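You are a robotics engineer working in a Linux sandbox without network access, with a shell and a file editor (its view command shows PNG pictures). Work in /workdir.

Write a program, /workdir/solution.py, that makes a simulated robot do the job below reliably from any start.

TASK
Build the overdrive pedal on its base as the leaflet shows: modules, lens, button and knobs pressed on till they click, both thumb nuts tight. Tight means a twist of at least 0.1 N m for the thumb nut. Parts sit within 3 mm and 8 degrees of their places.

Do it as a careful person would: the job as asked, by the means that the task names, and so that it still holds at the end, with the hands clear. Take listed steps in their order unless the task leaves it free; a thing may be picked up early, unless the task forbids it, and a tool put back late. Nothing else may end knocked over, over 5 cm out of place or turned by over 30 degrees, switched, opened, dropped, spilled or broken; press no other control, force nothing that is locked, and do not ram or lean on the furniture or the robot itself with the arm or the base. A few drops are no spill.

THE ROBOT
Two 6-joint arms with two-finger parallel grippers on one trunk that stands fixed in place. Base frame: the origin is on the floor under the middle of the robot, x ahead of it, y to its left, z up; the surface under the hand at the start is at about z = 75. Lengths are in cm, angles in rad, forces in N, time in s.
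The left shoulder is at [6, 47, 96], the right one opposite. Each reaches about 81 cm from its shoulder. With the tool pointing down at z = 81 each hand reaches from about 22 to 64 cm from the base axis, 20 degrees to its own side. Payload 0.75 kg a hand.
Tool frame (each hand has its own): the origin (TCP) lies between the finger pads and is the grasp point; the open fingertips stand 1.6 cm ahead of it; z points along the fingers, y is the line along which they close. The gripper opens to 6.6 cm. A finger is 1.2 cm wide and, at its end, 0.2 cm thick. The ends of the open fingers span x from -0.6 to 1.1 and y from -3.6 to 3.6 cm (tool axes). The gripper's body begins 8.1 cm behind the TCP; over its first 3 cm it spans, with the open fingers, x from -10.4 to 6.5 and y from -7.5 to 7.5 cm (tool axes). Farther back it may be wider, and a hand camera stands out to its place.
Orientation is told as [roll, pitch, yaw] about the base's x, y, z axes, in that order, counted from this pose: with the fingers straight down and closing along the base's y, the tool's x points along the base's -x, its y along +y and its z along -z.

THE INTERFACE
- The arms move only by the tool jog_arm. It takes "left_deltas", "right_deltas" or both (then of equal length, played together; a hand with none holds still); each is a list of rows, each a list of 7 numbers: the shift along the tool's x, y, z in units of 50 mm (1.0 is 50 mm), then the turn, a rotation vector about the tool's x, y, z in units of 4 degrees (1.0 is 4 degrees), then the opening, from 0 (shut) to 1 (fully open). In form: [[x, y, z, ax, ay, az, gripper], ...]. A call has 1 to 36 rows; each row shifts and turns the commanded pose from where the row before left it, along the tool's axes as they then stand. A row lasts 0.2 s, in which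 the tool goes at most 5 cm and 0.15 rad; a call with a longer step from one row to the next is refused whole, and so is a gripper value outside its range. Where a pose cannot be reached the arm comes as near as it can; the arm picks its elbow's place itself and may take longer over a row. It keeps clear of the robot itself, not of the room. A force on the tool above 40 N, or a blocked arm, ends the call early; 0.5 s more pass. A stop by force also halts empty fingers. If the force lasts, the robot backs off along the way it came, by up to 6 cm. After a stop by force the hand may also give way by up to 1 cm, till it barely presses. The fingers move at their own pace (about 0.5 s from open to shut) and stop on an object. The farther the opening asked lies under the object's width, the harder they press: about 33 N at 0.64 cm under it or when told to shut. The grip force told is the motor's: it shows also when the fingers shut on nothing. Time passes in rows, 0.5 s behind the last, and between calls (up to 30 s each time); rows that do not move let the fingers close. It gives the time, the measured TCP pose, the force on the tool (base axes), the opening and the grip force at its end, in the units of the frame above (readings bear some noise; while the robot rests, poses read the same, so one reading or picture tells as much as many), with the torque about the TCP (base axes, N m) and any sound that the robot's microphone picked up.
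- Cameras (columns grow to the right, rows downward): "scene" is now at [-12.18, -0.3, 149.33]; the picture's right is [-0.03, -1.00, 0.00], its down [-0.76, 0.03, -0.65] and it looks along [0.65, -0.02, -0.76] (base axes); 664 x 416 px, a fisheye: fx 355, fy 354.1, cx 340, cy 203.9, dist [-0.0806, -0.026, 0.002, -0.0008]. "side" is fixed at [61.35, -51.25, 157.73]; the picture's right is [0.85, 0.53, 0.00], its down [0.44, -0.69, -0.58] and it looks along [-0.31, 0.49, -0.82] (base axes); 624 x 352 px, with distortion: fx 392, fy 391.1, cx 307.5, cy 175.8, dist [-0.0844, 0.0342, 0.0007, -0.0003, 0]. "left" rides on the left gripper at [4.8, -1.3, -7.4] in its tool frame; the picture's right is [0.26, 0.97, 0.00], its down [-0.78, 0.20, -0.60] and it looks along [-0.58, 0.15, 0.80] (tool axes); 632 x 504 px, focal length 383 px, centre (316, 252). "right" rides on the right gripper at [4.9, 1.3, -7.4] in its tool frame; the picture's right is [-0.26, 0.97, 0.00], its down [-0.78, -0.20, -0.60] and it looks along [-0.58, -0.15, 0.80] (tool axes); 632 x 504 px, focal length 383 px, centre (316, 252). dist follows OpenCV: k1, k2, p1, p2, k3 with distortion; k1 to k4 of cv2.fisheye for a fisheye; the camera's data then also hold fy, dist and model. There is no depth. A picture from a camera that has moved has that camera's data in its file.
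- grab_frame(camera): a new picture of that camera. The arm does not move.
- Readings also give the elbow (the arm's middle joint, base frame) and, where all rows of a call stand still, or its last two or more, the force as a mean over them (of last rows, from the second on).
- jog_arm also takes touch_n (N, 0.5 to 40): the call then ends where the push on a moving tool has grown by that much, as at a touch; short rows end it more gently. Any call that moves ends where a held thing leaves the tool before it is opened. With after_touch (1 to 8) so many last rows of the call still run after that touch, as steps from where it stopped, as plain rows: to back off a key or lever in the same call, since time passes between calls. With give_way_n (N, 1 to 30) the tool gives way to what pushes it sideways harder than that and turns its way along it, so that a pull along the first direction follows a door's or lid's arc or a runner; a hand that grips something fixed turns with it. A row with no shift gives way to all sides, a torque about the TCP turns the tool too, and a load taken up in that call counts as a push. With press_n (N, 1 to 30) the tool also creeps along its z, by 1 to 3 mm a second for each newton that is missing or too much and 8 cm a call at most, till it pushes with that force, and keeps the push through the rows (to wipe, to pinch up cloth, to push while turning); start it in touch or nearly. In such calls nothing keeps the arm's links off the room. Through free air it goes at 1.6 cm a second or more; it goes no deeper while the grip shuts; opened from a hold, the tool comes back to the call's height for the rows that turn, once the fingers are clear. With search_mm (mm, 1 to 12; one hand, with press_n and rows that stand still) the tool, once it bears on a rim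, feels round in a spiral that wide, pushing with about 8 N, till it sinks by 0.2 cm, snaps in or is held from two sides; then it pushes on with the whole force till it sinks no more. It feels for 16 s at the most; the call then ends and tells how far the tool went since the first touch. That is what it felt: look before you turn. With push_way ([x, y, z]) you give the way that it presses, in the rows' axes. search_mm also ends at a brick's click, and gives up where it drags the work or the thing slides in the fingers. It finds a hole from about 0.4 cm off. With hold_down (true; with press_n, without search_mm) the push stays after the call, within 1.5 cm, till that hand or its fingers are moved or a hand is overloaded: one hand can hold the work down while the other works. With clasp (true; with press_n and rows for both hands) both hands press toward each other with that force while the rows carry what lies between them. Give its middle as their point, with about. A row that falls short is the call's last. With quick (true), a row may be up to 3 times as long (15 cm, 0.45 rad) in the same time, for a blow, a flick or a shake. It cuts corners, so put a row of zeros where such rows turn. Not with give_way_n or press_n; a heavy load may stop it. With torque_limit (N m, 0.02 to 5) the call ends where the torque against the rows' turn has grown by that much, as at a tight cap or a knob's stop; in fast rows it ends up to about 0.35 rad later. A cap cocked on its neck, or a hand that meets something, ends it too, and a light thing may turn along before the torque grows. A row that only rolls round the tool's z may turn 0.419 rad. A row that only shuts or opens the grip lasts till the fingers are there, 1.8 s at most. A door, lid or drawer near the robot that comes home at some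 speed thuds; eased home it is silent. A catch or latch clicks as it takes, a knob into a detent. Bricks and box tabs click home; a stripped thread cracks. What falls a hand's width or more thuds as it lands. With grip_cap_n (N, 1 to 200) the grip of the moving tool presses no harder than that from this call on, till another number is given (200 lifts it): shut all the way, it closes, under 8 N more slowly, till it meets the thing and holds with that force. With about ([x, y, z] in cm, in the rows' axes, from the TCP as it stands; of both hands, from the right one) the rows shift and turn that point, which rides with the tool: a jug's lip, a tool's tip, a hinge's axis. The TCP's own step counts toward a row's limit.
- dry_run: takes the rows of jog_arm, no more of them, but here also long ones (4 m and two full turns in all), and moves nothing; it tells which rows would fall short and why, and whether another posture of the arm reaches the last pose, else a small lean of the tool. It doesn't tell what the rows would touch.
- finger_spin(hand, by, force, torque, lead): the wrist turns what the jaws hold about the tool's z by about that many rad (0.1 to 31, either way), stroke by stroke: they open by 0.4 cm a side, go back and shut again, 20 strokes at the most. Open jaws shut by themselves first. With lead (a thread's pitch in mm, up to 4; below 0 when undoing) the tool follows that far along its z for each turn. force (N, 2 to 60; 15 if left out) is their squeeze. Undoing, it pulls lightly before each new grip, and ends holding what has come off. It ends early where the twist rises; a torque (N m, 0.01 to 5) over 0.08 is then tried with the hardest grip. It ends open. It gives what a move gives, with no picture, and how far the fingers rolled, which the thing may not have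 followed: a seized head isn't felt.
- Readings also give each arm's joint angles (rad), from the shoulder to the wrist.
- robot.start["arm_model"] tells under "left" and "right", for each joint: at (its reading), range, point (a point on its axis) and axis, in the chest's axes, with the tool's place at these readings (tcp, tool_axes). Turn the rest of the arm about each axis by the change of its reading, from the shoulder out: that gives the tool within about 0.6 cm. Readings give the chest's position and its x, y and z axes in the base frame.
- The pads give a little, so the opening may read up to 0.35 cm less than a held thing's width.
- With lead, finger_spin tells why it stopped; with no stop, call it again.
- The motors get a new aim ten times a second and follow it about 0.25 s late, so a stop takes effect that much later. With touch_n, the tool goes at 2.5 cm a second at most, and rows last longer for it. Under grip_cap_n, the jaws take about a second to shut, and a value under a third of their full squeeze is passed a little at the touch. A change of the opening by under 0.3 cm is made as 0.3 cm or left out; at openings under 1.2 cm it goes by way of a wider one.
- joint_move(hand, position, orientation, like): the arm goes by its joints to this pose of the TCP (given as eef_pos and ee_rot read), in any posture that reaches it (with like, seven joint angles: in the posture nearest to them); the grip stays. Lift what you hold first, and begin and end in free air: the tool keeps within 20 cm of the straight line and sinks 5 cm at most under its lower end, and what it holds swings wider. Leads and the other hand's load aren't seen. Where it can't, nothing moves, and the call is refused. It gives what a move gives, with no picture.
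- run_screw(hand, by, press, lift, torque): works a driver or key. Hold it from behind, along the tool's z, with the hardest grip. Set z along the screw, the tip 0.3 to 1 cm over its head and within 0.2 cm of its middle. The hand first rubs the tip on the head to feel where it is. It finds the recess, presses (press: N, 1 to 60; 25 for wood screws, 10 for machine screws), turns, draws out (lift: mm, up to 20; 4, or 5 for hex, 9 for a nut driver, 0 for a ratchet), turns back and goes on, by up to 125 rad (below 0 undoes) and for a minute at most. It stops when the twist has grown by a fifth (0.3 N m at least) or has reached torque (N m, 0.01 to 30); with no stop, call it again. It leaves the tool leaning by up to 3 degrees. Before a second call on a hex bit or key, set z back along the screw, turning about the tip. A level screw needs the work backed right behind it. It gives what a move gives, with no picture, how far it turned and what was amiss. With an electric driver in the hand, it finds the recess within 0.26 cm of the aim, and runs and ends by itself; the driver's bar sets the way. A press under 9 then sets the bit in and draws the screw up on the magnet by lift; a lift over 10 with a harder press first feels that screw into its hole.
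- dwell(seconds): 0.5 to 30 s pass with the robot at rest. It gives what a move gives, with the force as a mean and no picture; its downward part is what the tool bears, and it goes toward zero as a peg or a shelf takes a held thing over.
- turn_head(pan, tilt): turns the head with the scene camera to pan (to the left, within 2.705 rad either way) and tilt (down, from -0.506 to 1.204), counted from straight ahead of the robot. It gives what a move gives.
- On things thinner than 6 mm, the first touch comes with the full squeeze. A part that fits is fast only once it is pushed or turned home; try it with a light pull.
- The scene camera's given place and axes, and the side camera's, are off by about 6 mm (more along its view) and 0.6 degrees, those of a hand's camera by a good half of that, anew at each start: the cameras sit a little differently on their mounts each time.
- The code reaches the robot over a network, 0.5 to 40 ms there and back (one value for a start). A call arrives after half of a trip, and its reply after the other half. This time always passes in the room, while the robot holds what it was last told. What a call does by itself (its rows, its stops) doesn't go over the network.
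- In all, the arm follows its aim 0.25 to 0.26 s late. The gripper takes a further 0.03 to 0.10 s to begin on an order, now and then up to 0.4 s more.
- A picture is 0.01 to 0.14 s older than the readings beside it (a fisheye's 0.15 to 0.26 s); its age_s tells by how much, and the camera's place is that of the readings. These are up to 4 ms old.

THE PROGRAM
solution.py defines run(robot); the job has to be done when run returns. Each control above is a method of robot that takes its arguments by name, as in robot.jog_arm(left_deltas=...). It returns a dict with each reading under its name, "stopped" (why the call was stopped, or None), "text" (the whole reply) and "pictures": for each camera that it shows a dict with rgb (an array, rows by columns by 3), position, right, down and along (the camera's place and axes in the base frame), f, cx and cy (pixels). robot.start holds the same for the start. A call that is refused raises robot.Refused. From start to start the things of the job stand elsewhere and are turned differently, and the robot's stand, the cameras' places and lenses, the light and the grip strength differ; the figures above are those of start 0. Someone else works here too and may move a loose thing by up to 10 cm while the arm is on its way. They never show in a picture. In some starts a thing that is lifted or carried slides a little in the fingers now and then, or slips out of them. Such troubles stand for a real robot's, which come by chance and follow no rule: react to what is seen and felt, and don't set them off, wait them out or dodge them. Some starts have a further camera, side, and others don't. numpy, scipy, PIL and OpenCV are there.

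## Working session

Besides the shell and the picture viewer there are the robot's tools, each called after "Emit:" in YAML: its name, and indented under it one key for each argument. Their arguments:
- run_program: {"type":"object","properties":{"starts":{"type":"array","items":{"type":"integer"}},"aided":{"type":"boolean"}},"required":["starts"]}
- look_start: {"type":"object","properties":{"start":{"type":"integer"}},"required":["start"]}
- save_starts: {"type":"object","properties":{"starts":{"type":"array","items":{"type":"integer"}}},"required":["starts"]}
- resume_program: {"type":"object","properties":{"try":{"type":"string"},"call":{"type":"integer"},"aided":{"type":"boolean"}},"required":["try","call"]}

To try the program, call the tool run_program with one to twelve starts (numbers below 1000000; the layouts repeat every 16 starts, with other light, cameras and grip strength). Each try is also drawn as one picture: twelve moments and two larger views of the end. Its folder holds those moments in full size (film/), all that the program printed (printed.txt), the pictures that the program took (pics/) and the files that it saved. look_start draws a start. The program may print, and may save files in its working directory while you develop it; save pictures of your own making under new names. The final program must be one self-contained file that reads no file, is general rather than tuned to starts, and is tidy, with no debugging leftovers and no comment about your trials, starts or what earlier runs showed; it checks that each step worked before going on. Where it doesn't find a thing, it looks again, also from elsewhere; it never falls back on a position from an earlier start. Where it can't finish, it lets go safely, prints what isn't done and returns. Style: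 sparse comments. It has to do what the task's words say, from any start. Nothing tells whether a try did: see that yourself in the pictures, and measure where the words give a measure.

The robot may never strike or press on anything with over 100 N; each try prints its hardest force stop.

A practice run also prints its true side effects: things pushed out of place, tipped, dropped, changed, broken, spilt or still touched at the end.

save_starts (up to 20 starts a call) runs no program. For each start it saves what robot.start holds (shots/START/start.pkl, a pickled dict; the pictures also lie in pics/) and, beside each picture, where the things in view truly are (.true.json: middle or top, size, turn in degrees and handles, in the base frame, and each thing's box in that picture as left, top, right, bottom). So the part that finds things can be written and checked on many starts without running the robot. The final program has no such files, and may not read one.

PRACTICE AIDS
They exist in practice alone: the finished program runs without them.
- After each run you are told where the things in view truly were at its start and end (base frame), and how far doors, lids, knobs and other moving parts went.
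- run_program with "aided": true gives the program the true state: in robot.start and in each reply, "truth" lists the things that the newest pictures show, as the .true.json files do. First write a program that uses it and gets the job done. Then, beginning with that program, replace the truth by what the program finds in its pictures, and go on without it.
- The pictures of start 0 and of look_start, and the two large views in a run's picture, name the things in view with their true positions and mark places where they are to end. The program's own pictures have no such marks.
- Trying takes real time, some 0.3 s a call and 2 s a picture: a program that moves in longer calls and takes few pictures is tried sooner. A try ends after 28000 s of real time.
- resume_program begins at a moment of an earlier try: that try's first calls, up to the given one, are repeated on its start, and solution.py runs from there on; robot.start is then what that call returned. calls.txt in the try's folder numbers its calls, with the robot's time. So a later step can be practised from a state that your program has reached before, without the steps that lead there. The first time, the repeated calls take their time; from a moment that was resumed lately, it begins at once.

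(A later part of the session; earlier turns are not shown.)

Emit:
run_program:
  starts: [212,213,214,215,228,229,230,231,224,240,236,237]

```text
start 212: the program ran to its end; ended at 1851 s after 1015 calls; force stops 0; side effects: none; picture: runs/050_start212/film.png
truly, at the start (base frame, cm): block battery middle [40.8, -12.0, 76.7], turned -11.0 degrees; long spacer middle [37.3, 27.6, 75.9], turned 138.0 degrees; long spacer middle [59.2, 19.3, 76.8], turned 2.0 degrees; pedal circuit board middle [57.0, 5.0, 78.8], turned -90.0 degrees; short spacer middle [41.8, 24.8, 76.7], turned 12.0 degrees; short spacer middle [53.7, 20.0, 76.7], turned 57.0 degrees; pedal cover middle [58.9, 34.1, 78.2], turned 14.0 degrees; tone module middle [57.2, -24.1, 76.5], turned -145.0 degrees; tone module middle [57.6, -15.1, 76.5], turned 36.0 degrees; tone module middle [56.4, -9.3, 76.5], turned -8.0 degrees; thumb nut middle [47.4, -11.0, 76.5], turned -90.0 degrees; thumb nut middle [47.4, -16.0, 76.5], turned -90.0 degrees; lamp lens middle [48.1, -27.0, 76.4], turned 137.0 degrees; foot button middle [48.9, -32.6, 76.5], turned 159.0 degrees; pedal knob middle [52.7, -11.0, 76.8], turned -90.0 degrees; pedal knob middle [52.7, -16.4, 76.8], turned -90.0 degrees
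truly, at the end (base frame, cm): block battery middle [47.6, 4.9, 77.2], turned -90.0 degrees; long spacer middle [47.7, -4.6, 77.3], turned 94.0 degrees; long spacer middle [47.7, 14.4, 77.3], turned -29.0 degrees; pedal circuit board middle [47.7, 5.0, 80.2], turned -90.0 degrees; short spacer middle [47.7, -4.6, 79.2], turned -58.0 degrees; short spacer middle [47.7, 14.4, 79.2], turned 35.0 degrees; pedal cover middle [47.6, 5.0, 78.7], turned -90.0 degrees; tone module middle [47.7, 9.7, 79.2], turned 90.0 degrees; tone module middle [47.7, 6.3, 79.2], turned -90.0 degrees; tone module middle [47.7, 1.8, 79.2], turned -89.0 degrees; thumb nut middle [47.7, 14.4, 81.0], turned -77.0 degrees; thumb nut middle [47.7, -4.6, 81.0], turned -106.0 degrees; foot button middle [47.7, -1.4, 81.9], turned 173.0 degrees; pedal knob middle [47.7, 11.4, 81.4], turned -60.0 degrees; pedal knob middle [47.7, 8.0, 81.4], turned -76.0 degrees; pedal knob middle [47.7, 4.6, 81.4], turned -76.0 degrees
Trying again, as the yellow module went missing.
The pedal is built.

start 213: the program ran to its end; ended at 1639 s after 960 calls; force stops 0; side effects: none; picture: runs/050_start213/film.png
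truly, at the start (base frame, cm): block battery middle [35.2, -13.8, 76.7], turned -59.0 degrees; long spacer middle [37.6, 9.1, 76.8], turned 128.0 degrees; long spacer middle [50.9, 12.8, 76.8], turned 28.0 degrees; pedal circuit board middle [52.0, 0.0, 78.8], turned -90.0 degrees; short spacer middle [32.3, 9.5, 75.8], turned 94.0 degrees; short spacer middle [57.5, 13.9, 75.6], turned 84.0 degrees; pedal cover middle [40.9, 31.7, 78.2], turned -21.0 degrees; tone module middle [52.9, -21.6, 76.5], turned 136.0 degrees; tone module middle [53.8, -26.0, 76.6], turned -96.0 degrees; tone module middle [49.3, -17.2, 76.5], turned 93.0 degrees; thumb nut middle [42.4, -16.0, 76.5], turned -90.0 degrees; thumb nut middle [45.7, -14.0, 76.5], turned -119.0 degrees; lamp lens middle [49.4, -24.5, 76.4], turned 92.0 degrees; foot button middle [44.9, -38.2, 76.5], turned -38.0 degrees; pedal knob middle [44.1, -30.9, 76.8], turned 80.0 degrees; pedal knob middle [47.7, -21.4, 76.8], turned -90.0 degrees
truly, at the end (base frame, cm): block battery middle [42.6, 0.0, 77.2], turned -90.0 degrees; long spacer middle [42.7, 9.5, 77.3], turned 86.0 degrees; long spacer middle [42.7, -9.5, 77.3], turned -16.0 degrees; pedal circuit board middle [42.7, 0.0, 80.2], turned -90.0 degrees; short spacer middle [42.7, 9.4, 79.2], turned 48.0 degrees; short spacer middle [42.7, -9.5, 79.2], turned 26.0 degrees; pedal cover middle [42.7, 0.0, 78.7], turned -90.0 degrees; tone module middle [42.7, 4.7, 79.2], turned -90.0 degrees; tone module middle [42.7, 1.3, 79.2], turned -90.0 degrees; tone module middle [42.7, -3.2, 79.2], turned -90.0 degrees; thumb nut middle [42.7, -9.5, 81.0], turned -111.0 degrees; thumb nut middle [42.7, 9.5, 81.0], turned -138.0 degrees; lamp lens middle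 [42.7, -3.4, 80.9], turned 169.0 degrees; foot button middle [42.7, -6.4, 81.9], turned -8.0 degrees; pedal knob middle [42.7, 3.0, 81.4], turned 110.0 degrees; pedal knob middle [42.7, 6.4, 81.4], turned -75.0 degrees
Trying again, as the red module did not click.
The pedal is built.

start 214: the program ran to its end; ended at 2047 s after 1201 calls; force stops 0; side effects: none; picture: runs/050_start214/film.png
truly, at the start (base frame, cm): block battery middle [42.3, -11.9, 76.7], turned 95.0 degrees; long spacer middle [38.4, 20.8, 76.8], turned 51.0 degrees; long spacer middle [38.3, -0.3, 76.8], turned 36.0 degrees; pedal circuit board middle [57.0, 10.0, 78.8], turned -90.0 degrees; short spacer middle [36.5, 8.6, 75.6], turned 94.0 degrees; short spacer middle [49.9, 37.3, 76.7], turned -149.0 degrees; pedal cover middle [59.4, 41.9, 78.2], turned 93.0 degrees; tone module middle [48.2, -15.8, 76.5], turned -143.0 degrees; tone module middle [51.7, -17.4, 76.5], turned -61.0 degrees; tone module middle [58.1, -4.4, 76.5], turned 95.0 degrees; thumb nut middle [54.8, -4.1, 76.5], turned 93.0 degrees; thumb nut middle [47.6, -5.3, 76.5], turned 58.0 degrees; lamp lens middle [52.8, -7.8, 76.4], turned -98.0 degrees; foot button middle [56.4, -31.0, 76.5], turned 121.0 degrees; pedal knob middle [53.7, -11.9, 76.8], turned 10.0 degrees; pedal knob middle [47.7, -22.0, 76.8], turned 178.0 degrees
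truly, at the end (base frame, cm): block battery middle [47.7, 10.0, 77.2], turned -90.0 degrees; long spacer middle [47.7, 19.5, 77.3], turned 66.0 degrees; long spacer middle [47.7, 0.5, 77.3], turned 63.0 degrees; pedal circuit board middle [47.7, 10.0, 80.2], turned -90.0 degrees; short spacer middle [47.7, 19.5, 79.2], turned -102.0 degrees; short spacer middle [47.7, 0.5, 79.2], turned 157.0 degrees; pedal cover middle [47.7, 10.1, 78.7], turned -90.0 degrees; tone module middle [47.7, 14.7, 79.2], turned 90.0 degrees; tone module middle [47.7, 11.3, 79.2], turned 90.0 degrees; tone module middle [47.7, 6.8, 79.2], turned -90.0 degrees; thumb nut middle [47.7, 19.5, 81.0], turned 81.0 degrees; thumb nut middle [47.7, 0.5, 81.0], turned 41.0 degrees; foot button middle [47.7, 3.6, 81.9], turned 150.0 degrees; pedal knob middle [47.7, 13.0, 81.4], turned -5.0 degrees; pedal knob middle [47.7, 9.6, 81.4], turned 175.0 degrees; pedal knob middle [47.7, 16.4, 81.4], turned -61.0 degrees
Trying again, as the yellow module did not click.
Trying again, as the blue module did not click.
The pedal is built.

start 215: the program ran to its end; ended at 1643 s after 991 calls; force stops 0; side effects: none; picture: runs/050_start215/film.png
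truly, at the start (base frame, cm): block battery middle [37.8, -16.1, 76.7], turned 0.0 degrees; long spacer middle [34.6, 36.6, 76.8], turned 103.0 degrees; long spacer middle [46.0, 38.8, 76.8], turned -111.0 degrees; pedal circuit board middle [52.0, 15.0, 78.8], turned -90.0 degrees; short spacer middle [36.1, 28.7, 76.7], turned 149.0 degrees; short spacer middle [43.2, 31.8, 76.7], turned 42.0 degrees; pedal cover middle [44.3, 46.9, 78.2], turned 164.0 degrees; tone module middle [53.8, -6.0, 76.6], turned -82.0 degrees; tone module middle [42.6, -12.6, 76.5], turned -68.0 degrees; tone module middle [47.4, -8.4, 76.5], turned 114.0 degrees; thumb nut middle [42.6, -3.2, 76.5], turned 24.0 degrees; thumb nut middle [52.4, -8.8, 76.5], turned -89.0 degrees; lamp lens middle [42.9, 1.1, 76.4], turned 128.0 degrees; foot button middle [49.2, -21.0, 76.5], turned 20.0 degrees; pedal knob middle [51.3, -1.8, 76.8], turned -19.0 degrees; pedal knob middle [42.4, -7.7, 76.8], turned -50.0 degrees
truly, at the end (base frame, cm): block battery middle [42.6, 15.0, 77.2], turned -90.0 degrees; long spacer middle [42.7, 24.4, 77.3], turned 100.0 degrees; pedal circuit board middle [42.6, 15.0, 80.2], turned -90.0 degrees; short spacer middle [42.6, 5.5, 79.2], turned 116.0 degrees; short spacer middle [42.7, 24.5, 79.2], turned 7.0 degrees; pedal cover middle [42.6, 14.9, 78.7], turned -90.0 degrees; tone module middle [42.6, 19.7, 79.2], turned -90.0 degrees; tone module middle [42.6, 16.3, 79.2], turned 90.0 degrees; tone module middle [42.6, 11.8, 79.2], turned -90.0 degrees; thumb nut middle [42.7, 24.5, 81.0], turned 38.0 degrees; thumb nut middle [42.7, 5.5, 81.0], turned -106.0 degrees; lamp lens middle [42.6, 11.5, 80.9], turned 160.0 degrees; foot button middle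 [42.6, 8.6, 81.9], turned 65.0 degrees; pedal knob middle [42.6, 21.4, 81.4], turned -20.0 degrees; pedal knob middle [42.6, 18.0, 81.4], turned -51.0 degrees; pedal knob middle [42.6, 14.6, 81.4], turned -59.0 degrees
Trying again, as the blue module did not click.
The pedal is built.

start 228: the program ran to its end; ended at 1876 s after 1025 calls; force stops 0; side effects: none; picture: runs/050_start228/film.png
truly, at the start (base frame, cm): block battery middle [40.8, -12.0, 76.7], turned -11.0 degrees; long spacer middle [37.3, 27.6, 75.9], turned 138.0 degrees; long spacer middle [59.2, 19.3, 76.8], turned 2.0 degrees; pedal circuit board middle [57.0, 5.0, 78.8], turned -90.0 degrees; short spacer middle [41.8, 24.8, 76.7], turned 12.0 degrees; short spacer middle [53.7, 20.0, 76.7], turned 57.0 degrees; pedal cover middle [58.9, 34.1, 78.2], turned 14.0 degrees; tone module middle [57.2, -24.1, 76.5], turned -145.0 degrees; tone module middle [57.6, -15.1, 76.5], turned 36.0 degrees; tone module middle [56.4, -9.3, 76.5], turned -8.0 degrees; thumb nut middle [47.4, -11.0, 76.5], turned -90.0 degrees; thumb nut middle [47.4, -16.0, 76.5], turned -90.0 degrees; lamp lens middle [48.1, -27.0, 76.4], turned 137.0 degrees; foot button middle [48.9, -32.6, 76.5], turned 159.0 degrees; pedal knob middle [52.7, -11.0, 76.8], turned -90.0 degrees; pedal knob middle [52.7, -16.4, 76.8], turned -90.0 degrees
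truly, at the end (base frame, cm): block battery middle [47.6, 5.0, 77.2], turned -90.0 degrees; long spacer middle [47.7, -4.5, 77.3], turned 96.0 degrees; long spacer middle [47.7, 14.4, 77.3], turned 44.0 degrees; pedal circuit board middle [47.7, 5.0, 80.2], turned -90.0 degrees; short spacer middle [47.6, -4.6, 79.2], turned -2.0 degrees; short spacer middle [47.7, 14.5, 79.2], turned 34.0 degrees; pedal cover middle [47.6, 5.0, 78.7], turned -90.0 degrees; tone module middle [47.7, 9.7, 79.2], turned 90.0 degrees; tone module middle [47.7, 6.3, 79.2], turned 90.0 degrees; tone module middle [47.6, 1.8, 79.2], turned -89.0 degrees; thumb nut middle [47.7, 14.5, 81.0], turned -94.0 degrees; thumb nut middle [47.7, -4.5, 81.0], turned -136.0 degrees; foot button middle [47.6, -1.4, 81.9], turned -171.0 degrees; pedal knob middle [47.7, 11.4, 81.4], turned -118.0 degrees; pedal knob middle [47.7, 8.0, 81.4], turned -75.0 degrees; pedal knob middle [47.7, 4.6, 81.4], turned -75.0 degrees
Trying again, as the long spacer went missing.
Trying again, as the yellow module did not click.
The pedal is built.

start 229: the program ran to its end; ended at 1590 s after 951 calls; force stops 0; side effects: none; picture: runs/050_start229/film.png
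truly, at the start (base frame, cm): block battery middle [35.2, -13.8, 76.7], turned -59.0 degrees; long spacer middle [37.6, 9.1, 76.8], turned 128.0 degrees; long spacer middle [50.9, 12.8, 76.8], turned 28.0 degrees; pedal circuit board middle [52.0, 0.0, 78.8], turned -90.0 degrees; short spacer middle [32.3, 9.5, 75.8], turned 94.0 degrees; short spacer middle [57.5, 13.9, 75.6], turned 84.0 degrees; pedal cover middle [40.9, 31.7, 78.2], turned -21.0 degrees; tone module middle [52.9, -21.6, 76.5], turned 136.0 degrees; tone module middle [53.8, -26.0, 76.6], turned -96.0 degrees; tone module middle [49.3, -17.2, 76.5], turned 93.0 degrees; thumb nut middle [42.4, -16.0, 76.5], turned -90.0 degrees; thumb nut middle [45.7, -14.0, 76.5], turned -119.0 degrees; lamp lens middle [49.4, -24.5, 76.4], turned 92.0 degrees; foot button middle [44.9, -38.2, 76.5], turned -38.0 degrees; pedal knob middle [44.1, -30.9, 76.8], turned 80.0 degrees; pedal knob middle [47.7, -21.4, 76.8], turned -90.0 degrees
truly, at the end (base frame, cm): block battery middle [42.6, -0.1, 77.2], turned -90.0 degrees; long spacer middle [42.7, 9.4, 77.3], turned 83.0 degrees; long spacer middle [42.7, -9.5, 77.3], turned -16.0 degrees; pedal circuit board middle [42.7, 0.0, 80.2], turned -90.0 degrees; short spacer middle [42.6, -9.5, 79.2], turned 27.0 degrees; pedal cover middle [42.6, 0.0, 78.7], turned -90.0 degrees; tone module middle [42.7, 4.7, 79.2], turned 90.0 degrees; tone module middle [42.7, 1.3, 79.2], turned -90.0 degrees; tone module middle [42.6, -3.2, 79.2], turned -90.0 degrees; thumb nut middle [42.7, -9.5, 81.0], turned -112.0 degrees; thumb nut middle [42.7, 9.5, 81.0], turned -134.0 degrees; lamp lens middle [42.6, -3.4, 80.9], turned 139.0 degrees; foot button middle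 [42.6, -6.4, 81.9], turned -9.0 degrees; pedal knob middle [42.7, 3.0, 81.4], turned 109.0 degrees; pedal knob middle [42.7, 6.4, 81.4], turned -76.0 degrees; pedal knob middle [42.7, -0.4, 81.4], turned -50.0 degrees
Trying again, as the red module did not click.
Trying again, as the nut went missing.
The pedal is built.

start 230: the program ran to its end; ended at 2101 s after 1211 calls; force stops 0; side effects: none; picture: runs/050_start230/film.png
truly, at the start (base frame, cm): block battery middle [42.3, -11.9, 76.7], turned 95.0 degrees; long spacer middle [38.4, 20.8, 76.8], turned 51.0 degrees; long spacer middle [38.3, -0.3, 76.8], turned 36.0 degrees; pedal circuit board middle [57.0, 10.0, 78.8], turned -90.0 degrees; short spacer middle [36.5, 8.6, 75.6], turned 94.0 degrees; short spacer middle [49.9, 37.3, 76.7], turned -149.0 degrees; pedal cover middle [59.4, 41.9, 78.2], turned 93.0 degrees; tone module middle [48.2, -15.8, 76.5], turned -143.0 degrees; tone module middle [51.7, -17.4, 76.5], turned -61.0 degrees; tone module middle [58.1, -4.4, 76.5], turned 95.0 degrees; thumb nut middle [54.8, -4.1, 76.5], turned 93.0 degrees; thumb nut middle [47.6, -5.3, 76.5], turned 58.0 degrees; lamp lens middle [52.8, -7.8, 76.4], turned -98.0 degrees; foot button middle [56.4, -31.0, 76.5], turned 121.0 degrees; pedal knob middle [53.7, -11.9, 76.8], turned 10.0 degrees; pedal knob middle [47.7, -22.0, 76.8], turned 178.0 degrees
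truly, at the end (base frame, cm): block battery middle [47.9, 9.7, 77.2], turned -90.0 degrees; long spacer middle [47.9, 19.2, 77.3], turned 68.0 degrees; long spacer middle [48.0, 0.2, 77.3], turned 65.0 degrees; pedal circuit board middle [47.9, 9.8, 80.2], turned -90.0 degrees; short spacer middle [47.9, 0.3, 79.2], turned 153.0 degrees; pedal cover middle [47.9, 9.7, 78.7], turned -90.0 degrees; tone module middle [47.9, 14.5, 79.2], turned 90.0 degrees; tone module middle [47.9, 11.1, 79.2], turned -90.0 degrees; tone module middle [47.9, 6.6, 79.2], turned -91.0 degrees; thumb nut middle [47.9, 19.3, 81.0], turned 89.0 degrees; thumb nut middle [47.9, 0.3, 81.0], turned 46.0 degrees; foot button middle [47.9, 3.4, 81.9], turned 151.0 degrees; pedal knob middle [47.9, 12.8, 81.4], turned 27.0 degrees; pedal knob middle [47.9, 9.4, 81.4], turned -123.0 degrees; pedal knob middle [47.9, 16.2, 81.4], turned 2.0 degrees; letter middle [51.8, -45.0, 75.2], turned -178.0 degrees
truly, parts that move: adding machine zero key slides from 0 (shut) to 3 (open) mm: -0 at the start, -0 to -0 on the way, -0 at the end; adding machine total key slides from 0 (shut) to 3 (open) mm: -0 at the start, -0 to -0 on the way, -0 at the end
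Trying again, as the yellow module did not click.
Trying again, as the blue module did not click.
Trying again, as a nut was not caught.
Trying again, as no free way for the right arm.
The pedal is built.

start 231: the program ran to its end; ended at 1625 s after 984 calls; force stops 0; side effects: none; picture: runs/050_start231/film.png
truly, at the start (base frame, cm): block battery middle [37.8, -16.1, 76.7], turned 0.0 degrees; long spacer middle [34.6, 36.6, 76.8], turned 103.0 degrees; long spacer middle [46.0, 38.8, 76.8], turned -111.0 degrees; pedal circuit board middle [52.0, 15.0, 78.8], turned -90.0 degrees; short spacer middle [36.1, 28.7, 76.7], turned 149.0 degrees; short spacer middle [43.2, 31.8, 76.7], turned 42.0 degrees; pedal cover middle [44.3, 46.9, 78.2], turned 164.0 degrees; tone module middle [53.8, -6.0, 76.6], turned -82.0 degrees; tone module middle [42.6, -12.6, 76.5], turned -68.0 degrees; tone module middle [47.4, -8.4, 76.5], turned 114.0 degrees; thumb nut middle [42.6, -3.2, 76.5], turned 24.0 degrees; thumb nut middle [52.4, -8.8, 76.5], turned -89.0 degrees; lamp lens middle [42.9, 1.1, 76.4], turned 128.0 degrees; foot button middle [49.2, -21.0, 76.5], turned 20.0 degrees; pedal knob middle [51.3, -1.8, 76.8], turned -19.0 degrees; pedal knob middle [42.4, -7.7, 76.8], turned -50.0 degrees
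truly, at the end (base frame, cm): block battery middle [42.6, 15.2, 77.2], turned -90.0 degrees; long spacer middle [42.7, 24.6, 77.3], turned 88.0 degrees; long spacer middle [42.7, 5.6, 77.3], turned -142.0 degrees; pedal circuit board middle [42.6, 15.1, 80.2], turned -90.0 degrees; short spacer middle [42.6, 5.6, 79.2], turned 117.0 degrees; short spacer middle [42.6, 24.6, 79.2], turned 3.0 degrees; pedal cover middle [42.6, 15.2, 78.7], turned -90.0 degrees; tone module middle [42.6, 19.8, 79.2], turned -90.0 degrees; tone module middle [42.6, 16.4, 79.2], turned 90.0 degrees; tone module middle [42.6, 11.9, 79.2], turned -90.0 degrees; thumb nut middle [42.7, 24.6, 81.0], turned 31.0 degrees; thumb nut middle [42.7, 5.6, 81.0], turned -75.0 degrees; lamp lens middle [42.6, 11.8, 80.9], turned 151.0 degrees; foot button middle [42.6, 8.7, 81.9], turned 84.0 degrees; pedal knob middle [42.6, 21.5, 81.4], turned -19.0 degrees; pedal knob middle [42.6, 18.1, 81.4], turned -50.0 degrees
Trying again, as the blue module did not click.
The pedal is built.

start 224: the program ran to its end; ended at 1655 s after 995 calls; force stops 0; side effects: none; picture: runs/050_start224/film.png
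truly, at the start (base frame, cm): block battery middle [35.0, -25.1, 76.7], turned -85.0 degrees; long spacer middle [34.1, 17.0, 76.8], turned 104.0 degrees; long spacer middle [40.4, 36.5, 76.8], turned 125.0 degrees; pedal circuit board middle [52.0, 5.0, 78.8], turned -90.0 degrees; short spacer middle [37.0, 15.4, 76.7], turned -59.0 degrees; short spacer middle [46.1, 34.3, 76.7], turned -54.0 degrees; pedal cover middle [51.8, 30.5, 78.2], turned -90.0 degrees; tone module middle [53.4, -18.2, 76.5], turned 93.0 degrees; tone module middle [53.8, -21.0, 76.6], turned -96.0 degrees; tone module middle [44.3, -25.2, 76.5], turned 1.0 degrees; thumb nut middle [44.2, -15.0, 76.5], turned -47.0 degrees; thumb nut middle [53.7, -14.7, 76.5], turned 18.0 degrees; lamp lens middle [42.5, -19.2, 76.4], turned -23.0 degrees; foot button middle [44.3, -31.6, 76.5], turned 173.0 degrees; pedal knob middle [49.5, -10.4, 76.8], turned 159.0 degrees; pedal knob middle [48.5, -15.8, 76.8], turned 88.0 degrees
truly, at the end (base frame, cm): block battery middle [42.7, 5.0, 77.2], turned -90.0 degrees; long spacer middle [42.7, 14.5, 77.3], turned 104.0 degrees; long spacer middle [42.7, -4.5, 77.3], turned 65.0 degrees; pedal circuit board middle [42.7, 5.0, 80.2], turned -90.0 degrees; short spacer middle [42.7, 14.5, 79.2], turned -91.0 degrees; short spacer middle [42.7, -4.5, 79.2], turned -97.0 degrees; pedal cover middle [42.7, 5.0, 78.7], turned -90.0 degrees; tone module middle [42.7, 9.7, 79.2], turned -90.0 degrees; tone module middle [42.7, 6.3, 79.2], turned -90.0 degrees; tone module middle [42.7, 1.8, 79.2], turned -91.0 degrees; thumb nut middle [42.7, 14.5, 81.0], turned -65.0 degrees; thumb nut middle [42.7, -4.5, 81.0], turned 39.0 degrees; lamp lens middle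 [42.7, 1.6, 80.9], turned 33.0 degrees; foot button middle [42.7, -1.4, 81.9], turned -171.0 degrees; pedal knob middle [42.7, 11.4, 81.4], turned -172.0 degrees; pedal knob middle [42.7, 8.0, 81.4], turned 99.0 degrees
Trying again, as the red module did not click.
The pedal is built.

start 240: the program ran to its end; ended at 1629 s after 988 calls; force stops 0; side effects: none; picture: runs/050_start240/film.png
truly, at the start (base frame, cm): block battery middle [35.0, -25.1, 76.7], turned -85.0 degrees; long spacer middle [34.1, 17.0, 76.8], turned 104.0 degrees; long spacer middle [40.4, 36.5, 76.8], turned 125.0 degrees; pedal circuit board middle [52.0, 5.0, 78.8], turned -90.0 degrees; short spacer middle [37.0, 15.4, 76.7], turned -59.0 degrees; short spacer middle [46.1, 34.3, 76.7], turned -54.0 degrees; pedal cover middle [51.8, 30.5, 78.2], turned -90.0 degrees; tone module middle [53.4, -18.2, 76.5], turned 93.0 degrees; tone module middle [53.8, -21.0, 76.6], turned -96.0 degrees; tone module middle [44.3, -25.2, 76.5], turned 1.0 degrees; thumb nut middle [44.2, -15.0, 76.5], turned -47.0 degrees; thumb nut middle [53.7, -14.7, 76.5], turned 18.0 degrees; lamp lens middle [42.5, -19.2, 76.4], turned -23.0 degrees; foot button middle [44.3, -31.6, 76.5], turned 173.0 degrees; pedal knob middle [49.5, -10.4, 76.8], turned 159.0 degrees; pedal knob middle [48.5, -15.8, 76.8], turned 88.0 degrees
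truly, at the end (base frame, cm): block battery middle [42.7, 5.0, 77.2], turned -90.0 degrees; long spacer middle [42.7, 14.5, 77.3], turned 104.0 degrees; long spacer middle [42.7, -4.5, 77.3], turned 37.0 degrees; pedal circuit board middle [42.7, 5.0, 80.2], turned -90.0 degrees; short spacer middle [42.7, 14.5, 79.2], turned -87.0 degrees; short spacer middle [42.7, -4.5, 79.2], turned -99.0 degrees; pedal cover middle [42.7, 5.1, 78.7], turned -90.0 degrees; tone module middle [42.7, 9.7, 79.2], turned -91.0 degrees; tone module middle [42.7, 6.3, 79.2], turned -90.0 degrees; tone module middle [42.7, 1.8, 79.2], turned -91.0 degrees; thumb nut middle [42.7, 14.5, 81.0], turned -34.0 degrees; thumb nut middle [42.7, -4.5, 81.0], turned 44.0 degrees; lamp lens middle [42.7, 1.7, 80.9], turned 36.0 degrees; foot button middle [42.7, -1.4, 81.9], turned -157.0 degrees; pedal knob middle [42.7, 11.4, 81.4], turned 158.0 degrees; pedal knob middle [42.7, 8.0, 81.4], turned 117.0 degrees
Trying again, as the red module did not click.
The pedal is built.

start 236: the program ran to its end; ended at 2150 s after 1247 calls; force stops 0; side effects: none; picture: runs/050_start236/film.png
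truly, at the start (base frame, cm): block battery middle [43.5, -21.3, 76.7], turned -165.0 degrees; long spacer middle [39.7, 32.8, 76.8], turned -4.0 degrees; long spacer middle [46.3, 34.0, 76.8], turned -52.0 degrees; pedal circuit board middle [57.0, 10.0, 78.8], turned -90.0 degrees; short spacer middle [36.7, 8.9, 75.6], turned -133.0 degrees; short spacer middle [49.1, 35.2, 76.7], turned 170.0 degrees; pedal cover middle [55.8, 34.4, 78.2], turned -98.0 degrees; tone module middle [56.9, -11.2, 76.5], turned -137.0 degrees; tone module middle [56.9, -17.9, 76.5], turned -69.0 degrees; tone module middle [58.8, -6.0, 76.6], turned -87.0 degrees; thumb nut middle [50.6, -7.6, 76.5], turned 178.0 degrees; thumb nut middle [47.4, -11.0, 76.5], turned -90.0 degrees; lamp lens middle [54.1, -4.0, 76.4], turned 98.0 degrees; foot button middle [54.0, -29.1, 76.5], turned -160.0 degrees; pedal knob middle [52.8, -15.2, 76.8], turned 180.0 degrees; pedal knob middle [49.2, -20.9, 76.8], turned 25.0 degrees
truly, at the end (base frame, cm): block battery middle [47.6, 10.0, 77.2], turned -90.0 degrees; long spacer middle [47.7, 0.4, 77.3], turned -18.0 degrees; long spacer middle [47.7, 19.4, 77.3], turned -66.0 degrees; pedal circuit board middle [47.7, 10.0, 80.2], turned -90.0 degrees; short spacer middle [47.6, 19.4, 79.2], turned 114.0 degrees; short spacer middle [47.6, 0.4, 79.2], turned 135.0 degrees; pedal cover middle [47.6, 9.8, 78.7], turned -90.0 degrees; tone module middle [47.7, 14.7, 79.2], turned -90.0 degrees; tone module middle [47.7, 11.3, 79.2], turned -90.0 degrees; tone module middle [47.6, 6.8, 79.2], turned -91.0 degrees; thumb nut middle [47.7, 19.4, 81.0], turned -171.0 degrees; thumb nut middle [47.7, 0.4, 81.0], turned -129.0 degrees; lamp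 lens middle [47.6, 6.4, 80.9], turned 113.0 degrees; foot button middle [47.6, 3.6, 81.9], turned -131.0 degrees; pedal knob middle [47.7, 13.0, 81.4], turned 149.0 degrees; pedal knob middle [47.7, 9.6, 81.4], turned 26.0 degrees
Trying again, as the battery went missing.
Trying again, as the red module did not click.
Trying again, as the red module did not click.
The pedal is built.

start 237: the program ran to its end; ended at 2378 s after 1302 calls; force stops 0; side effects: none; picture: runs/050_start237/film.png
truly, at the start (base frame, cm): block battery middle [39.3, -17.5, 76.7], turned -77.0 degrees; long spacer middle [34.1, 14.5, 76.8], turned 149.0 degrees; long spacer middle [46.8, 34.1, 76.8], turned -89.0 degrees; pedal circuit board middle [52.0, 10.0, 78.8], turned -90.0 degrees; short spacer middle [33.8, 25.5, 76.7], turned -98.0 degrees; short spacer middle [50.2, 25.4, 76.7], turned 109.0 degrees; pedal cover middle [44.0, 42.6, 78.2], turned 160.0 degrees; tone module middle [52.4, -12.4, 76.5], turned 144.0 degrees; tone module middle [50.0, -20.1, 76.5], turned 177.0 degrees; tone module middle [53.4, -7.6, 76.5], turned -100.0 degrees; thumb nut middle [44.0, -20.9, 76.5], turned -132.0 degrees; thumb nut middle [44.0, -9.2, 76.5], turned -82.0 degrees; lamp lens middle [53.8, -21.0, 76.4], turned -90.0 degrees; foot button middle [47.7, -26.7, 76.5], turned -77.0 degrees; pedal knob middle [45.8, -5.4, 76.8], turned 6.0 degrees; pedal knob middle [47.7, -11.4, 76.8], turned -90.0 degrees
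truly, at the end (base frame, cm): block battery middle [42.8, 9.9, 77.2], turned -90.0 degrees; long spacer middle [42.8, 0.4, 77.3], turned -119.0 degrees; pedal circuit board middle [42.8, 9.9, 80.2], turned -90.0 degrees; short spacer middle [42.8, 0.4, 79.2], turned -134.0 degrees; short spacer middle [42.8, 19.4, 79.2], turned 81.0 degrees; pedal cover middle [42.7, 9.9, 78.7], turned -90.0 degrees; tone module middle [42.8, 14.6, 79.2], turned 90.0 degrees; tone module middle [42.8, 11.2, 79.2], turned 90.0 degrees; tone module middle [42.8, 6.7, 79.2], turned 90.0 degrees; thumb nut middle [42.8, 0.4, 81.0], turned -146.0 degrees; thumb nut middle [42.8, 19.4, 81.0], turned -106.0 degrees; lamp lens middle [42.7, 6.5, 80.9], turned -30.0 degrees; foot button middle [42.8, 3.5, 81.9], turned -45.0 degrees; pedal knob middle [42.8, 16.3, 81.4], turned 23.0 degrees; pedal knob middle [42.8, 12.9, 81.4], turned -51.0 degrees; pedal knob middle [42.8, 9.5, 81.4], turned 95.0 degrees
Trying again, as the board is not seen in the fingers.
Trying again, as the board went missing.
Trying again, as the red module did not click.
Trying again, as the yellow module did not click.
Trying again, as the blue module did not click.
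Trying again, as the knob went missing.
The pedal is built.
```

```bash
cd /workdir
cat > /tmp/ends2.py <<'E'
import sys,glob,cv2,numpy as np
ims=[]
for d in sorted(glob.glob(f'/workdir/runs/{sys.argv[1]}_*')):
    f=sorted(glob.glob(d+'/film/*.png'))[-1];im=cv2.imread(f)
    hsv=cv2.cvtColor(im,cv2.COLOR_BGR2HSV);m=((hsv[...,0]<14)&(hsv[...,0]>5)&(hsv[...,1]>170)&(hsv[...,2]>70)).astype(np.uint8)
    m[:,:120]=0;m[:,-120:]=0
    n,l,st,c=cv2.connectedComponentsWithStats(cv2.morphologyEx(m,cv2.MORPH_CLOSE,np.ones((5,5))));k=1+st[1:,4].argmax();x,y=c[k].astype(int)
    a=cv2.resize(cv2.copyMakeBorder(im,60,60,60,60,0)[y+60-32:y+60+24,x+60-52:x+60+52],None,fx=4,fy=4,interpolation=cv2.INTER_CUBIC)
    cv2.putText(a,d[-3:],(3,16),0,.6,(0,255,255),2);ims.append(a)
while len(ims)%3: ims.append(ims[0]*0)
cv2.imwrite('/tmp/a.png',np.vstack([np.hstack(ims[r:r+3]) for r in range(0,len(ims),3)]))
E
python /tmp/ends2.py 050
```

```text
(no output)
```

View /tmp/a.png

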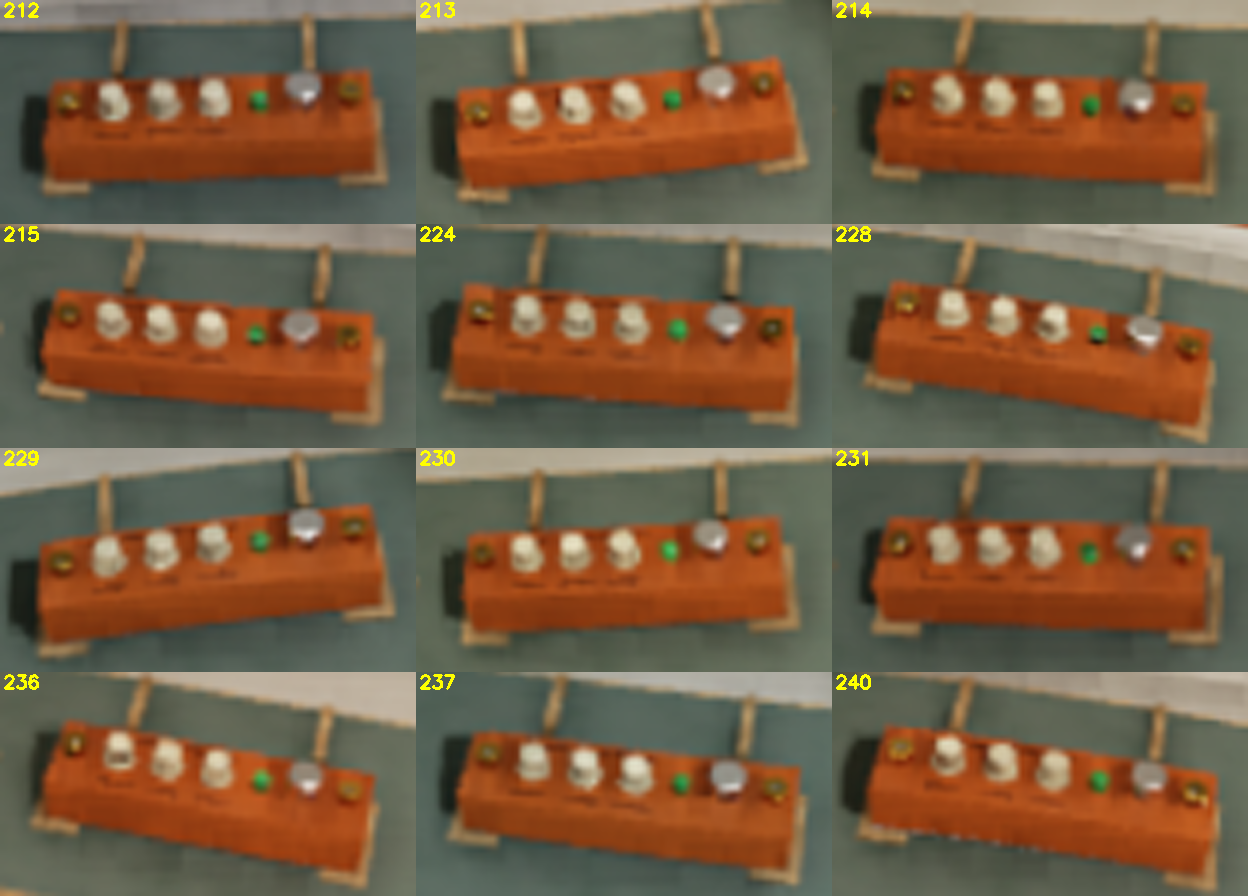

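View /workdir/runs/050_start230/film.png

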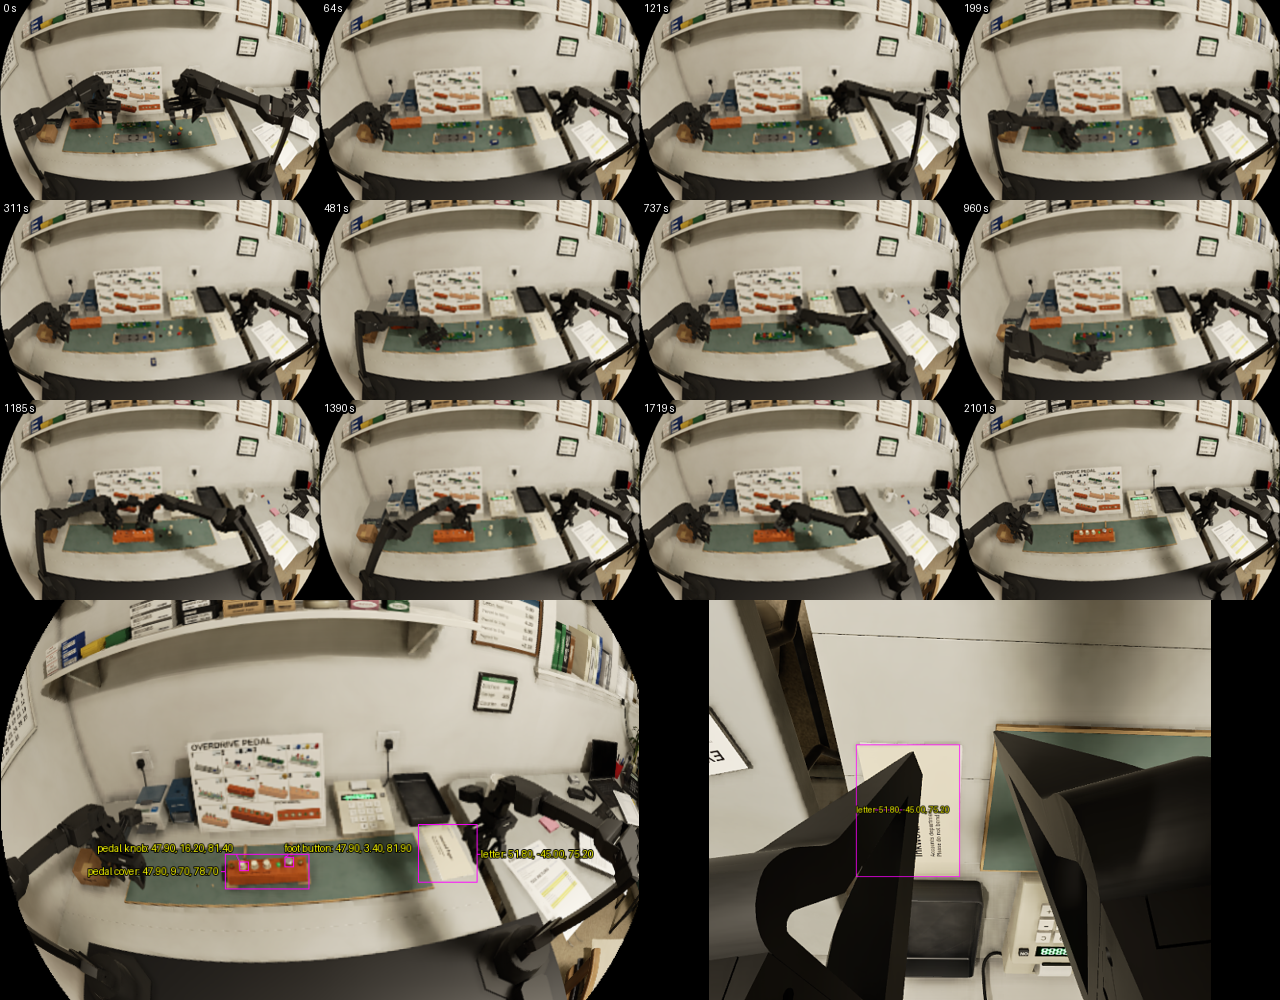

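```bash
cd /workdir; for s in 134 128; do echo == $s; grep "stance\|stroke" runs/048_start$s/log.txt | sed 's/  */ /g; s/np.float64//g' | cut -c1-210; done
```

```text
== 134
[2134 c786 p281] stance 2.5 0.0
[2172 c795 p282] stroke 5.0 False [1.35 0.65 1.07] [-0.07 0.21 -0.45] [ 0.7 -0.7 8.3] [-0.02 0.01 0.04] -8.28 1.53 ('T', [47.7, 19.5, 81.4], -179.0, 0)
[2204 c801 p282] stroke 10.0 False [-0.08 -0.33 -0.11] [ 0.21 0.04 -0.89] [-0.8 0.4 4.3] [-0.18 -0.07 0.07] -7.19 1.53 ('T', [47.7, 19.5, 81.3], -105.0, 0)
[2230 c806 p282] stroke 15.0 False [-1.08 -0.65 -0.11] [ 0.58 0.18 -0.76] [ 2.2 -1.5 6.1] [-0.19 -0.07 0.02] -8.75 1.53 ('T', [47.7, 19.5, 81.3], -31.0, 0)
[2262 c810 p282] stroke 20.0 False [-0.12 -1.31 0.54] [ 0.65 -0.03 0.21] [ 0.9 -0.7 -0.2] [0.11 0.1 0.06] -8.9 1.53 ('T', [47.6, 19.5, 81.3], 42.0, 1)
[2286 c814 p282] stroke 25.0 False [-0.42 -1.2 1.03] [ 0.47 -0.12 0.51] [ 0.5 -1. -1.2] [0.13 0.02 0.06] -11.67 1.53 ('T', [47.6, 19.5, 81.2], 114.0, 1)
[2313 c819 p282] stroke 30.0 False [-0.14 -1.05 0.98] [0.95 0.05 0.86] [ 1.7 -1.4 -0.3] [-0.01 0.09 0.08] -12.25 1.53 ('T', [47.6, 19.5, 81.1], -174.0, 1)
[2338 c823 p282] stroke 35.0 False [ 0.42 -0.61 1.79] [0.72 0.21 1.84] [ 1.5 -1.1 0.3] [0.09 0.12 0.06] -10.43 1.53 ('T', [47.6, 19.5, 81.1], -101.0, 1)
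[2361 c828 p282] stroke 37.73 True [-0.15 -0.49 -0.11] [-1.18 0.46 -0.13] [ 0.6 -0.6 0. ] [-0.03 0.01 -0.12] 0.0 1.54 ('T', [47.6, 19.5, 81.0], 99.0, 1)
[2381 c833 p282] stroke 38.01 True [ 0.75 -0.45 2.23] [ 1.38 -0.45 2.13] [-0.4 -0.6 -0.3] [-0.09 0.01 -0.11] 0.0 1.57 ('T', [47.7, 19.5, 81.0], 83.0, 0)
[2392 c838 p282] stroke 38.13 True [ 1.06 -0.89 1.02] [ 0.79 -0.09 0.75] [ 0.5 -1.3 0.2] [-0.11 0.01 -0.07] 0.0 1.53 ('T', [47.7, 19.5, 81.0], 83.0, 0)
[2445 c870 p295] stance 1.1 30.0
[2479 c880 p296] stroke 2.2 False [-0.74 -0.61 -4.51] [-0.42 -0.26 -4.7 ] [-4.8 3.2 0.3] [ 0.02 -0.14 0.03] -6.8 1.54 ('T', [47.7, 0.4, 81.5], -71.0, 0)
[2504 c887 p296] stroke 4.4 False [ 1.57 -1.31 3.6 ] [-0.52 -2.23 4.23] [-8.7 5.2 5.3] [-0.01 0.02 0.04] -17.53 1.55 ('T', [47.8, 0.4, 81.4], 164.0, 0)
[2539 c893 p296] stroke 6.6 False [ 0.76 -0.26 -1.85] [-0.7 -0.75 -1.87] [-5.7 4.6 1.7] [ 0.06 -0.08 0.07] -9.9 1.54 ('T', [47.7, 0.4, 81.4], 36.0, 0)
[2567 c898 p296] stroke 8.8 False [-0.57 -0.23 -1.96] [ 0.03 -0.25 -1.3 ] [-6.5 7.5 3.5] [-0.01 0.01 0.03] -18.69 1.58 ('T', [47.8, 0.4, 81.4], -89.0, 1)
[2599 c903 p296] stroke 11.0 False [ 0.77 -0.24 -1.05] [-0.95 -1.42 -1.02] [-5.4 4.1 2.1] [-0.13 -0.05 0.03] -15.27 1.54 ('T', [47.7, 0.4, 81.3], 144.0, 0)
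[2627 c908 p296] stroke 13.2 False [-0.61 0.23 -1.08] [ 0.34 -0.16 -0.82] [-6.6 5.2 1.9] [-0.08 -0.01 0.01] -13.39 1.58 ('T', [47.8, 0.4, 81.3], 19.0, 1)
[2659 c914 p296] stroke 15.4 False [ 1.47 -0.67 0.77] [-1.08 -1.91 0.83] [-5.7 2.9 2. ] [0.13 0.07 0.02] -9.75 1.54 ('T', [47.7, 0.4, 81.3], -109.0, 0)
[2685 c919 p296] stroke 17.6 False [-1.34 0.37 -0.97] [ 0.34 0.18 -0.56] [-5.8 4.2 0.3] [-0.11 -0.12 0.02] -17.04 1.58 ('T', [47.8, 0.4, 81.3], 127.0, 1)
[2714 c924 p296] stroke 19.8 False [ 0.22 -0.49 -0.63] [-0.99 -0.54 -0.42] [-5.4 3.5 1.4] [ 0.09 -0.07 0.03] -6.92 1.53 ('T', [47.7, 0.5, 81.2], -1.0, 0)
[2744 c929 p296] stroke 22.0 False [ 0.61 0.46 -0.04] [-1.21 -0.71 0.07] [-5.1 3.8 2.2] [ 0.05 -0.07 0.05] -4.68 1.58 ('T', [47.7, 0.5, 81.2], -126.0, 0)
[2775 c934 p296] stroke 24.2 False [ 0.12 -0.88 1.02] [-0.49 -1.12 0.93] [-5.8 4.1 2.2] [-0.06 -0.11 0.02] -13.03 1.53 ('T', [47.7, 0.4, 81.2], 107.0, 0)
[2807 c939 p296] stroke 26.4 False [-0.57 -0.34 -0.2 ] [ 0.1 -0.13 -0.03] [-5. 4.6 1. ] [-0.04 -0.1 0.06] -13.46 1.58 ('T', [47.8, 0.4, 81.1], -18.0, 0)
[2841 c945 p296] stroke 28.6 False [ 0.9 -0.18 1.27] [-0.8 -1.21 1.39] [-5.7 3.9 2.5] [ 0. -0.14 0.05] -10.4 1.53 ('T', [47.7, 0.4, 81.1], -145.0, 0)
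[2870 c950 p296] stroke 30.8 False [-0.26 0.57 -0.97] [-0.07 -0.48 -0.98] [-3.2 0.6 -0.4] [ 0.12 0. -0.02] -8.8 1.58 ('T', [47.8, 0.5, 81.1], 90.0, 0)
[2899 c955 p296] stroke 33.0 False [ 0.19 0.67 -0.01] [ 0.18 -0.11 0.17] [-3.4 1.4 -0.4] [ 0.01 -0.03 0.05] -14.0 1.53 ('T', [47.8, 0.5, 81.1], -37.0, 0)
[2925 c961 p296] stroke 35.2 False [0.5 0.16 0.27] [-0.17 -0.79 0.34] [-4.7 3.8 1.5] [ 0. -0.19 0.02] -15.82 1.58 ('T', [47.8, 0.4, 81.0], -161.0, 0)
[2952 c965 p296] stroke 37.4 False [-0.04 1.06 0. ] [-0.4 -0.7 0.49] [-6.5 6.8 3.3] [ 0.07 -0.08 0.05] -14.12 1.53 ('T', [47.7, 0.4, 81.0], 72.0, 0)
[2969 c970 p296] stroke 37.76 True [ 0.15 0.58 -0.49] [-0.47 0.81 1.27] [-0.5 0.5 -0.5] [-0.14 -0.04 -0.16] 0.0 1.58 ('T', [47.7, 0.5, 81.1], 52.0, 0)
[3003 c977 p296] stroke 38.26 False [-0.85 -1.18 -0.21] [ 0.42 -2.24 -0.22] [-3.3 1.3 2.3] [0.04 0.07 0.01] -35.76 1.55 ('T', [47.7, 0.4, 81.0], 41.0, 0)
[3013 c981 p296] stroke 38.29 True [ 1.23 -0.66 0.61] [ 0.26 -0.27 0.55] [-1.6 -0.4 -0.4] [-0.08 -0.04 -0.16] 0.0 1.53 ('T', [47.7, 0.5, 81.0], 40.0, 0)
== 128
[1846 c676 p251] stance 2.5 0.0
[1889 c685 p252] stroke 5.0 False [-0. 0.64 -0.2 ] [-0.08 0.51 -1.04] [ 1.8 -2. 6.9] [-0.1 0.03 0.03] -7.43 1.53 ('T', [42.7, 14.5, 81.4], 29.0, 0)
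[1923 c691 p252] stroke 10.0 False [-1.15 -0.8 0.14] [ 1.07 0.09 -0.36] [ 2.5 -1.3 3.5] [-0.12 0.09 0.02] -9.19 1.53 ('T', [42.7, 14.5, 81.3], 104.0, 0)
[1952 c696 p252] stroke 15.0 False [ 0.07 -1.17 0.45] [ 1.29 0.41 -0.29] [ 1.3 -0.5 4. ] [-0.15 0.06 0.03] -6.78 1.53 ('T', [42.6, 14.5, 81.3], 177.0, 0)
[1979 c700 p252] stroke 20.0 False [ 0.26 -0.72 -1.08] [ 0.62 0.13 -1.33] [ 1.2 -1.7 -0.4] [ 0.07 -0.01 0.07] -11.68 1.53 ('T', [42.6, 14.5, 81.2], -110.0, 1)
[2008 c705 p252] stroke 25.0 False [-0.49 0.43 0.04] [-0.96 -0.02 0.02] [ 1.3 -0.8 0.5] [0.1 0.15 0.01] -2.85 1.53 ('T', [42.6, 14.6, 81.2], -39.0, 1)
[2039 c710 p252] stroke 30.0 False [-0.64 -0.55 -0.1 ] [ 0.07 -0.28 0.14] [0.5 0. 0.1] [0.06 0.03 0.07] -11.71 1.53 ('T', [42.6, 14.5, 81.1], 34.0, 1)
[2078 c715 p252] stroke 35.0 False [-0.24 -0.57 -1.14] [ 0.74 0.17 -1.4 ] [ 1.9 -0.5 -0.6] [-0.14 0.09 0.07] -10.37 1.55 ('T', [42.6, 14.6, 81.0], 107.0, 0)
[2107 c720 p252] stroke 37.75 True [1.44 0.12 0.56] [-0.39 0.12 0.43] [ 0.3 1. -1. ] [ 0.01 -0.02 -0.15] 0.0 1.55 ('T', [42.6, 14.6, 81.0], -53.0, 0)
[2127 c724 p252] stroke 38.02 True [-0.39 -0.07 1.18] [0.5 0.37 1.16] [-0.1 -0.2 -0.7] [-0.01 -0.07 -0.16] 0.0 1.57 ('T', [42.7, 14.5, 81.0], -69.0, 0)
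[2141 c728 p252] stroke 38.18 True [0.09 0.15 1.62] [-0.05 0.56 1.66] [-1.7 0.5 0.5] [ 0. -0.05 -0.21] 0.0 1.51 ('T', [42.7, 14.5, 81.0], -69.0, 0)
[2216 c767 p267] stance 2.5 0.0
[2248 c778 p268] stroke 5.0 False [ 1.27 -0.04 -0.67] [ 0.61 0.34 -1.6 ] [ 0. -0.2 6.2] [-0.02 -0.01 0.02] 11.3 1.58 ('T', [42.6, -4.5, 81.4], 141.0, 0)
[2274 c784 p268] stroke 10.0 False [ 0.42 0.26 -1.99] [ 0.86 -0.39 -2.76] [-0.2 0. 4.9] [ 0.01 -0.06 0.02] 6.29 1.58 ('T', [42.6, -4.5, 81.3], -144.0, 0)
[2303 c790 p268] stroke 15.0 False [-0.55 -0.75 -0.49] [ 1.02 -1.68 -1.42] [-0.3 -0.6 5.4] [ 0.13 -0.04 0.07] 7.64 1.57 ('T', [42.6, -4.6, 81.3], -66.0, 0)
[2334 c797 p268] stroke 20.0 False [-0.27 -0.43 1.49] [ 0.02 -0.11 1.62] [0.6 1.3 0.1] [0.07 0.06 0.06] 8.57 1.55 ('T', [42.6, -4.6, 81.3], 12.0, 0)
[2364 c803 p268] stroke 25.0 False [-0.83 -0.72 -2.14] [-0. -1.24 -2.34] [ 0.5 -1.2 -1. ] [ 0.11 -0.01 0.04] 8.63 1.53 ('T', [42.6, -4.6, 81.2], 87.0, 0)
[2392 c808 p268] stroke 30.0 False [ 0.51 -1.32 -1.09] [ 0.71 -0.69 -0.98] [0.2 1.1 0.2] [ 0.11 -0.18 0.03] 6.4 1.53 ('T', [42.6, -4.6, 81.1], 160.0, 0)
[2417 c813 p268] stroke 35.0 False [1. 0.25 1.23] [0.54 0.2 1.16] [-2.3 -1.6 0.9] [-0.02 -0.18 0.02] 8.14 1.53 ('T', [42.6, -4.6, 81.1], -127.0, 0)
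[2436 c818 p268] stroke 38.31 True [0.75 0.16 0.73] [-1.16 -0.57 0.79] [-1.3 -1. 0.3] [ 0.07 -0.06 -0.13] 0.0 1.53 ('T', [42.5, -4.6, 81.1], 40.0, 1)
[2450 c824 p268] stroke 38.47 True [ 0.73 -0.23 0.4 ] [0.32 0.87 0.66] [-0.3 0.7 0.1] [-0.03 0. -0.15] 0.0 1.57 ('T', [42.6, -4.5, 81.0], 32.0, 0)
[2460 c830 p268] stroke 38.49 True [0. 0.05 0.5 ] [ 0.6 -0.41 0.46] [2.1 2. 1. ] [-0.06 -0.01 -0.16] 0.0 1.53 ('T', [42.7, -4.5, 81.0], 31.0, 0)
```

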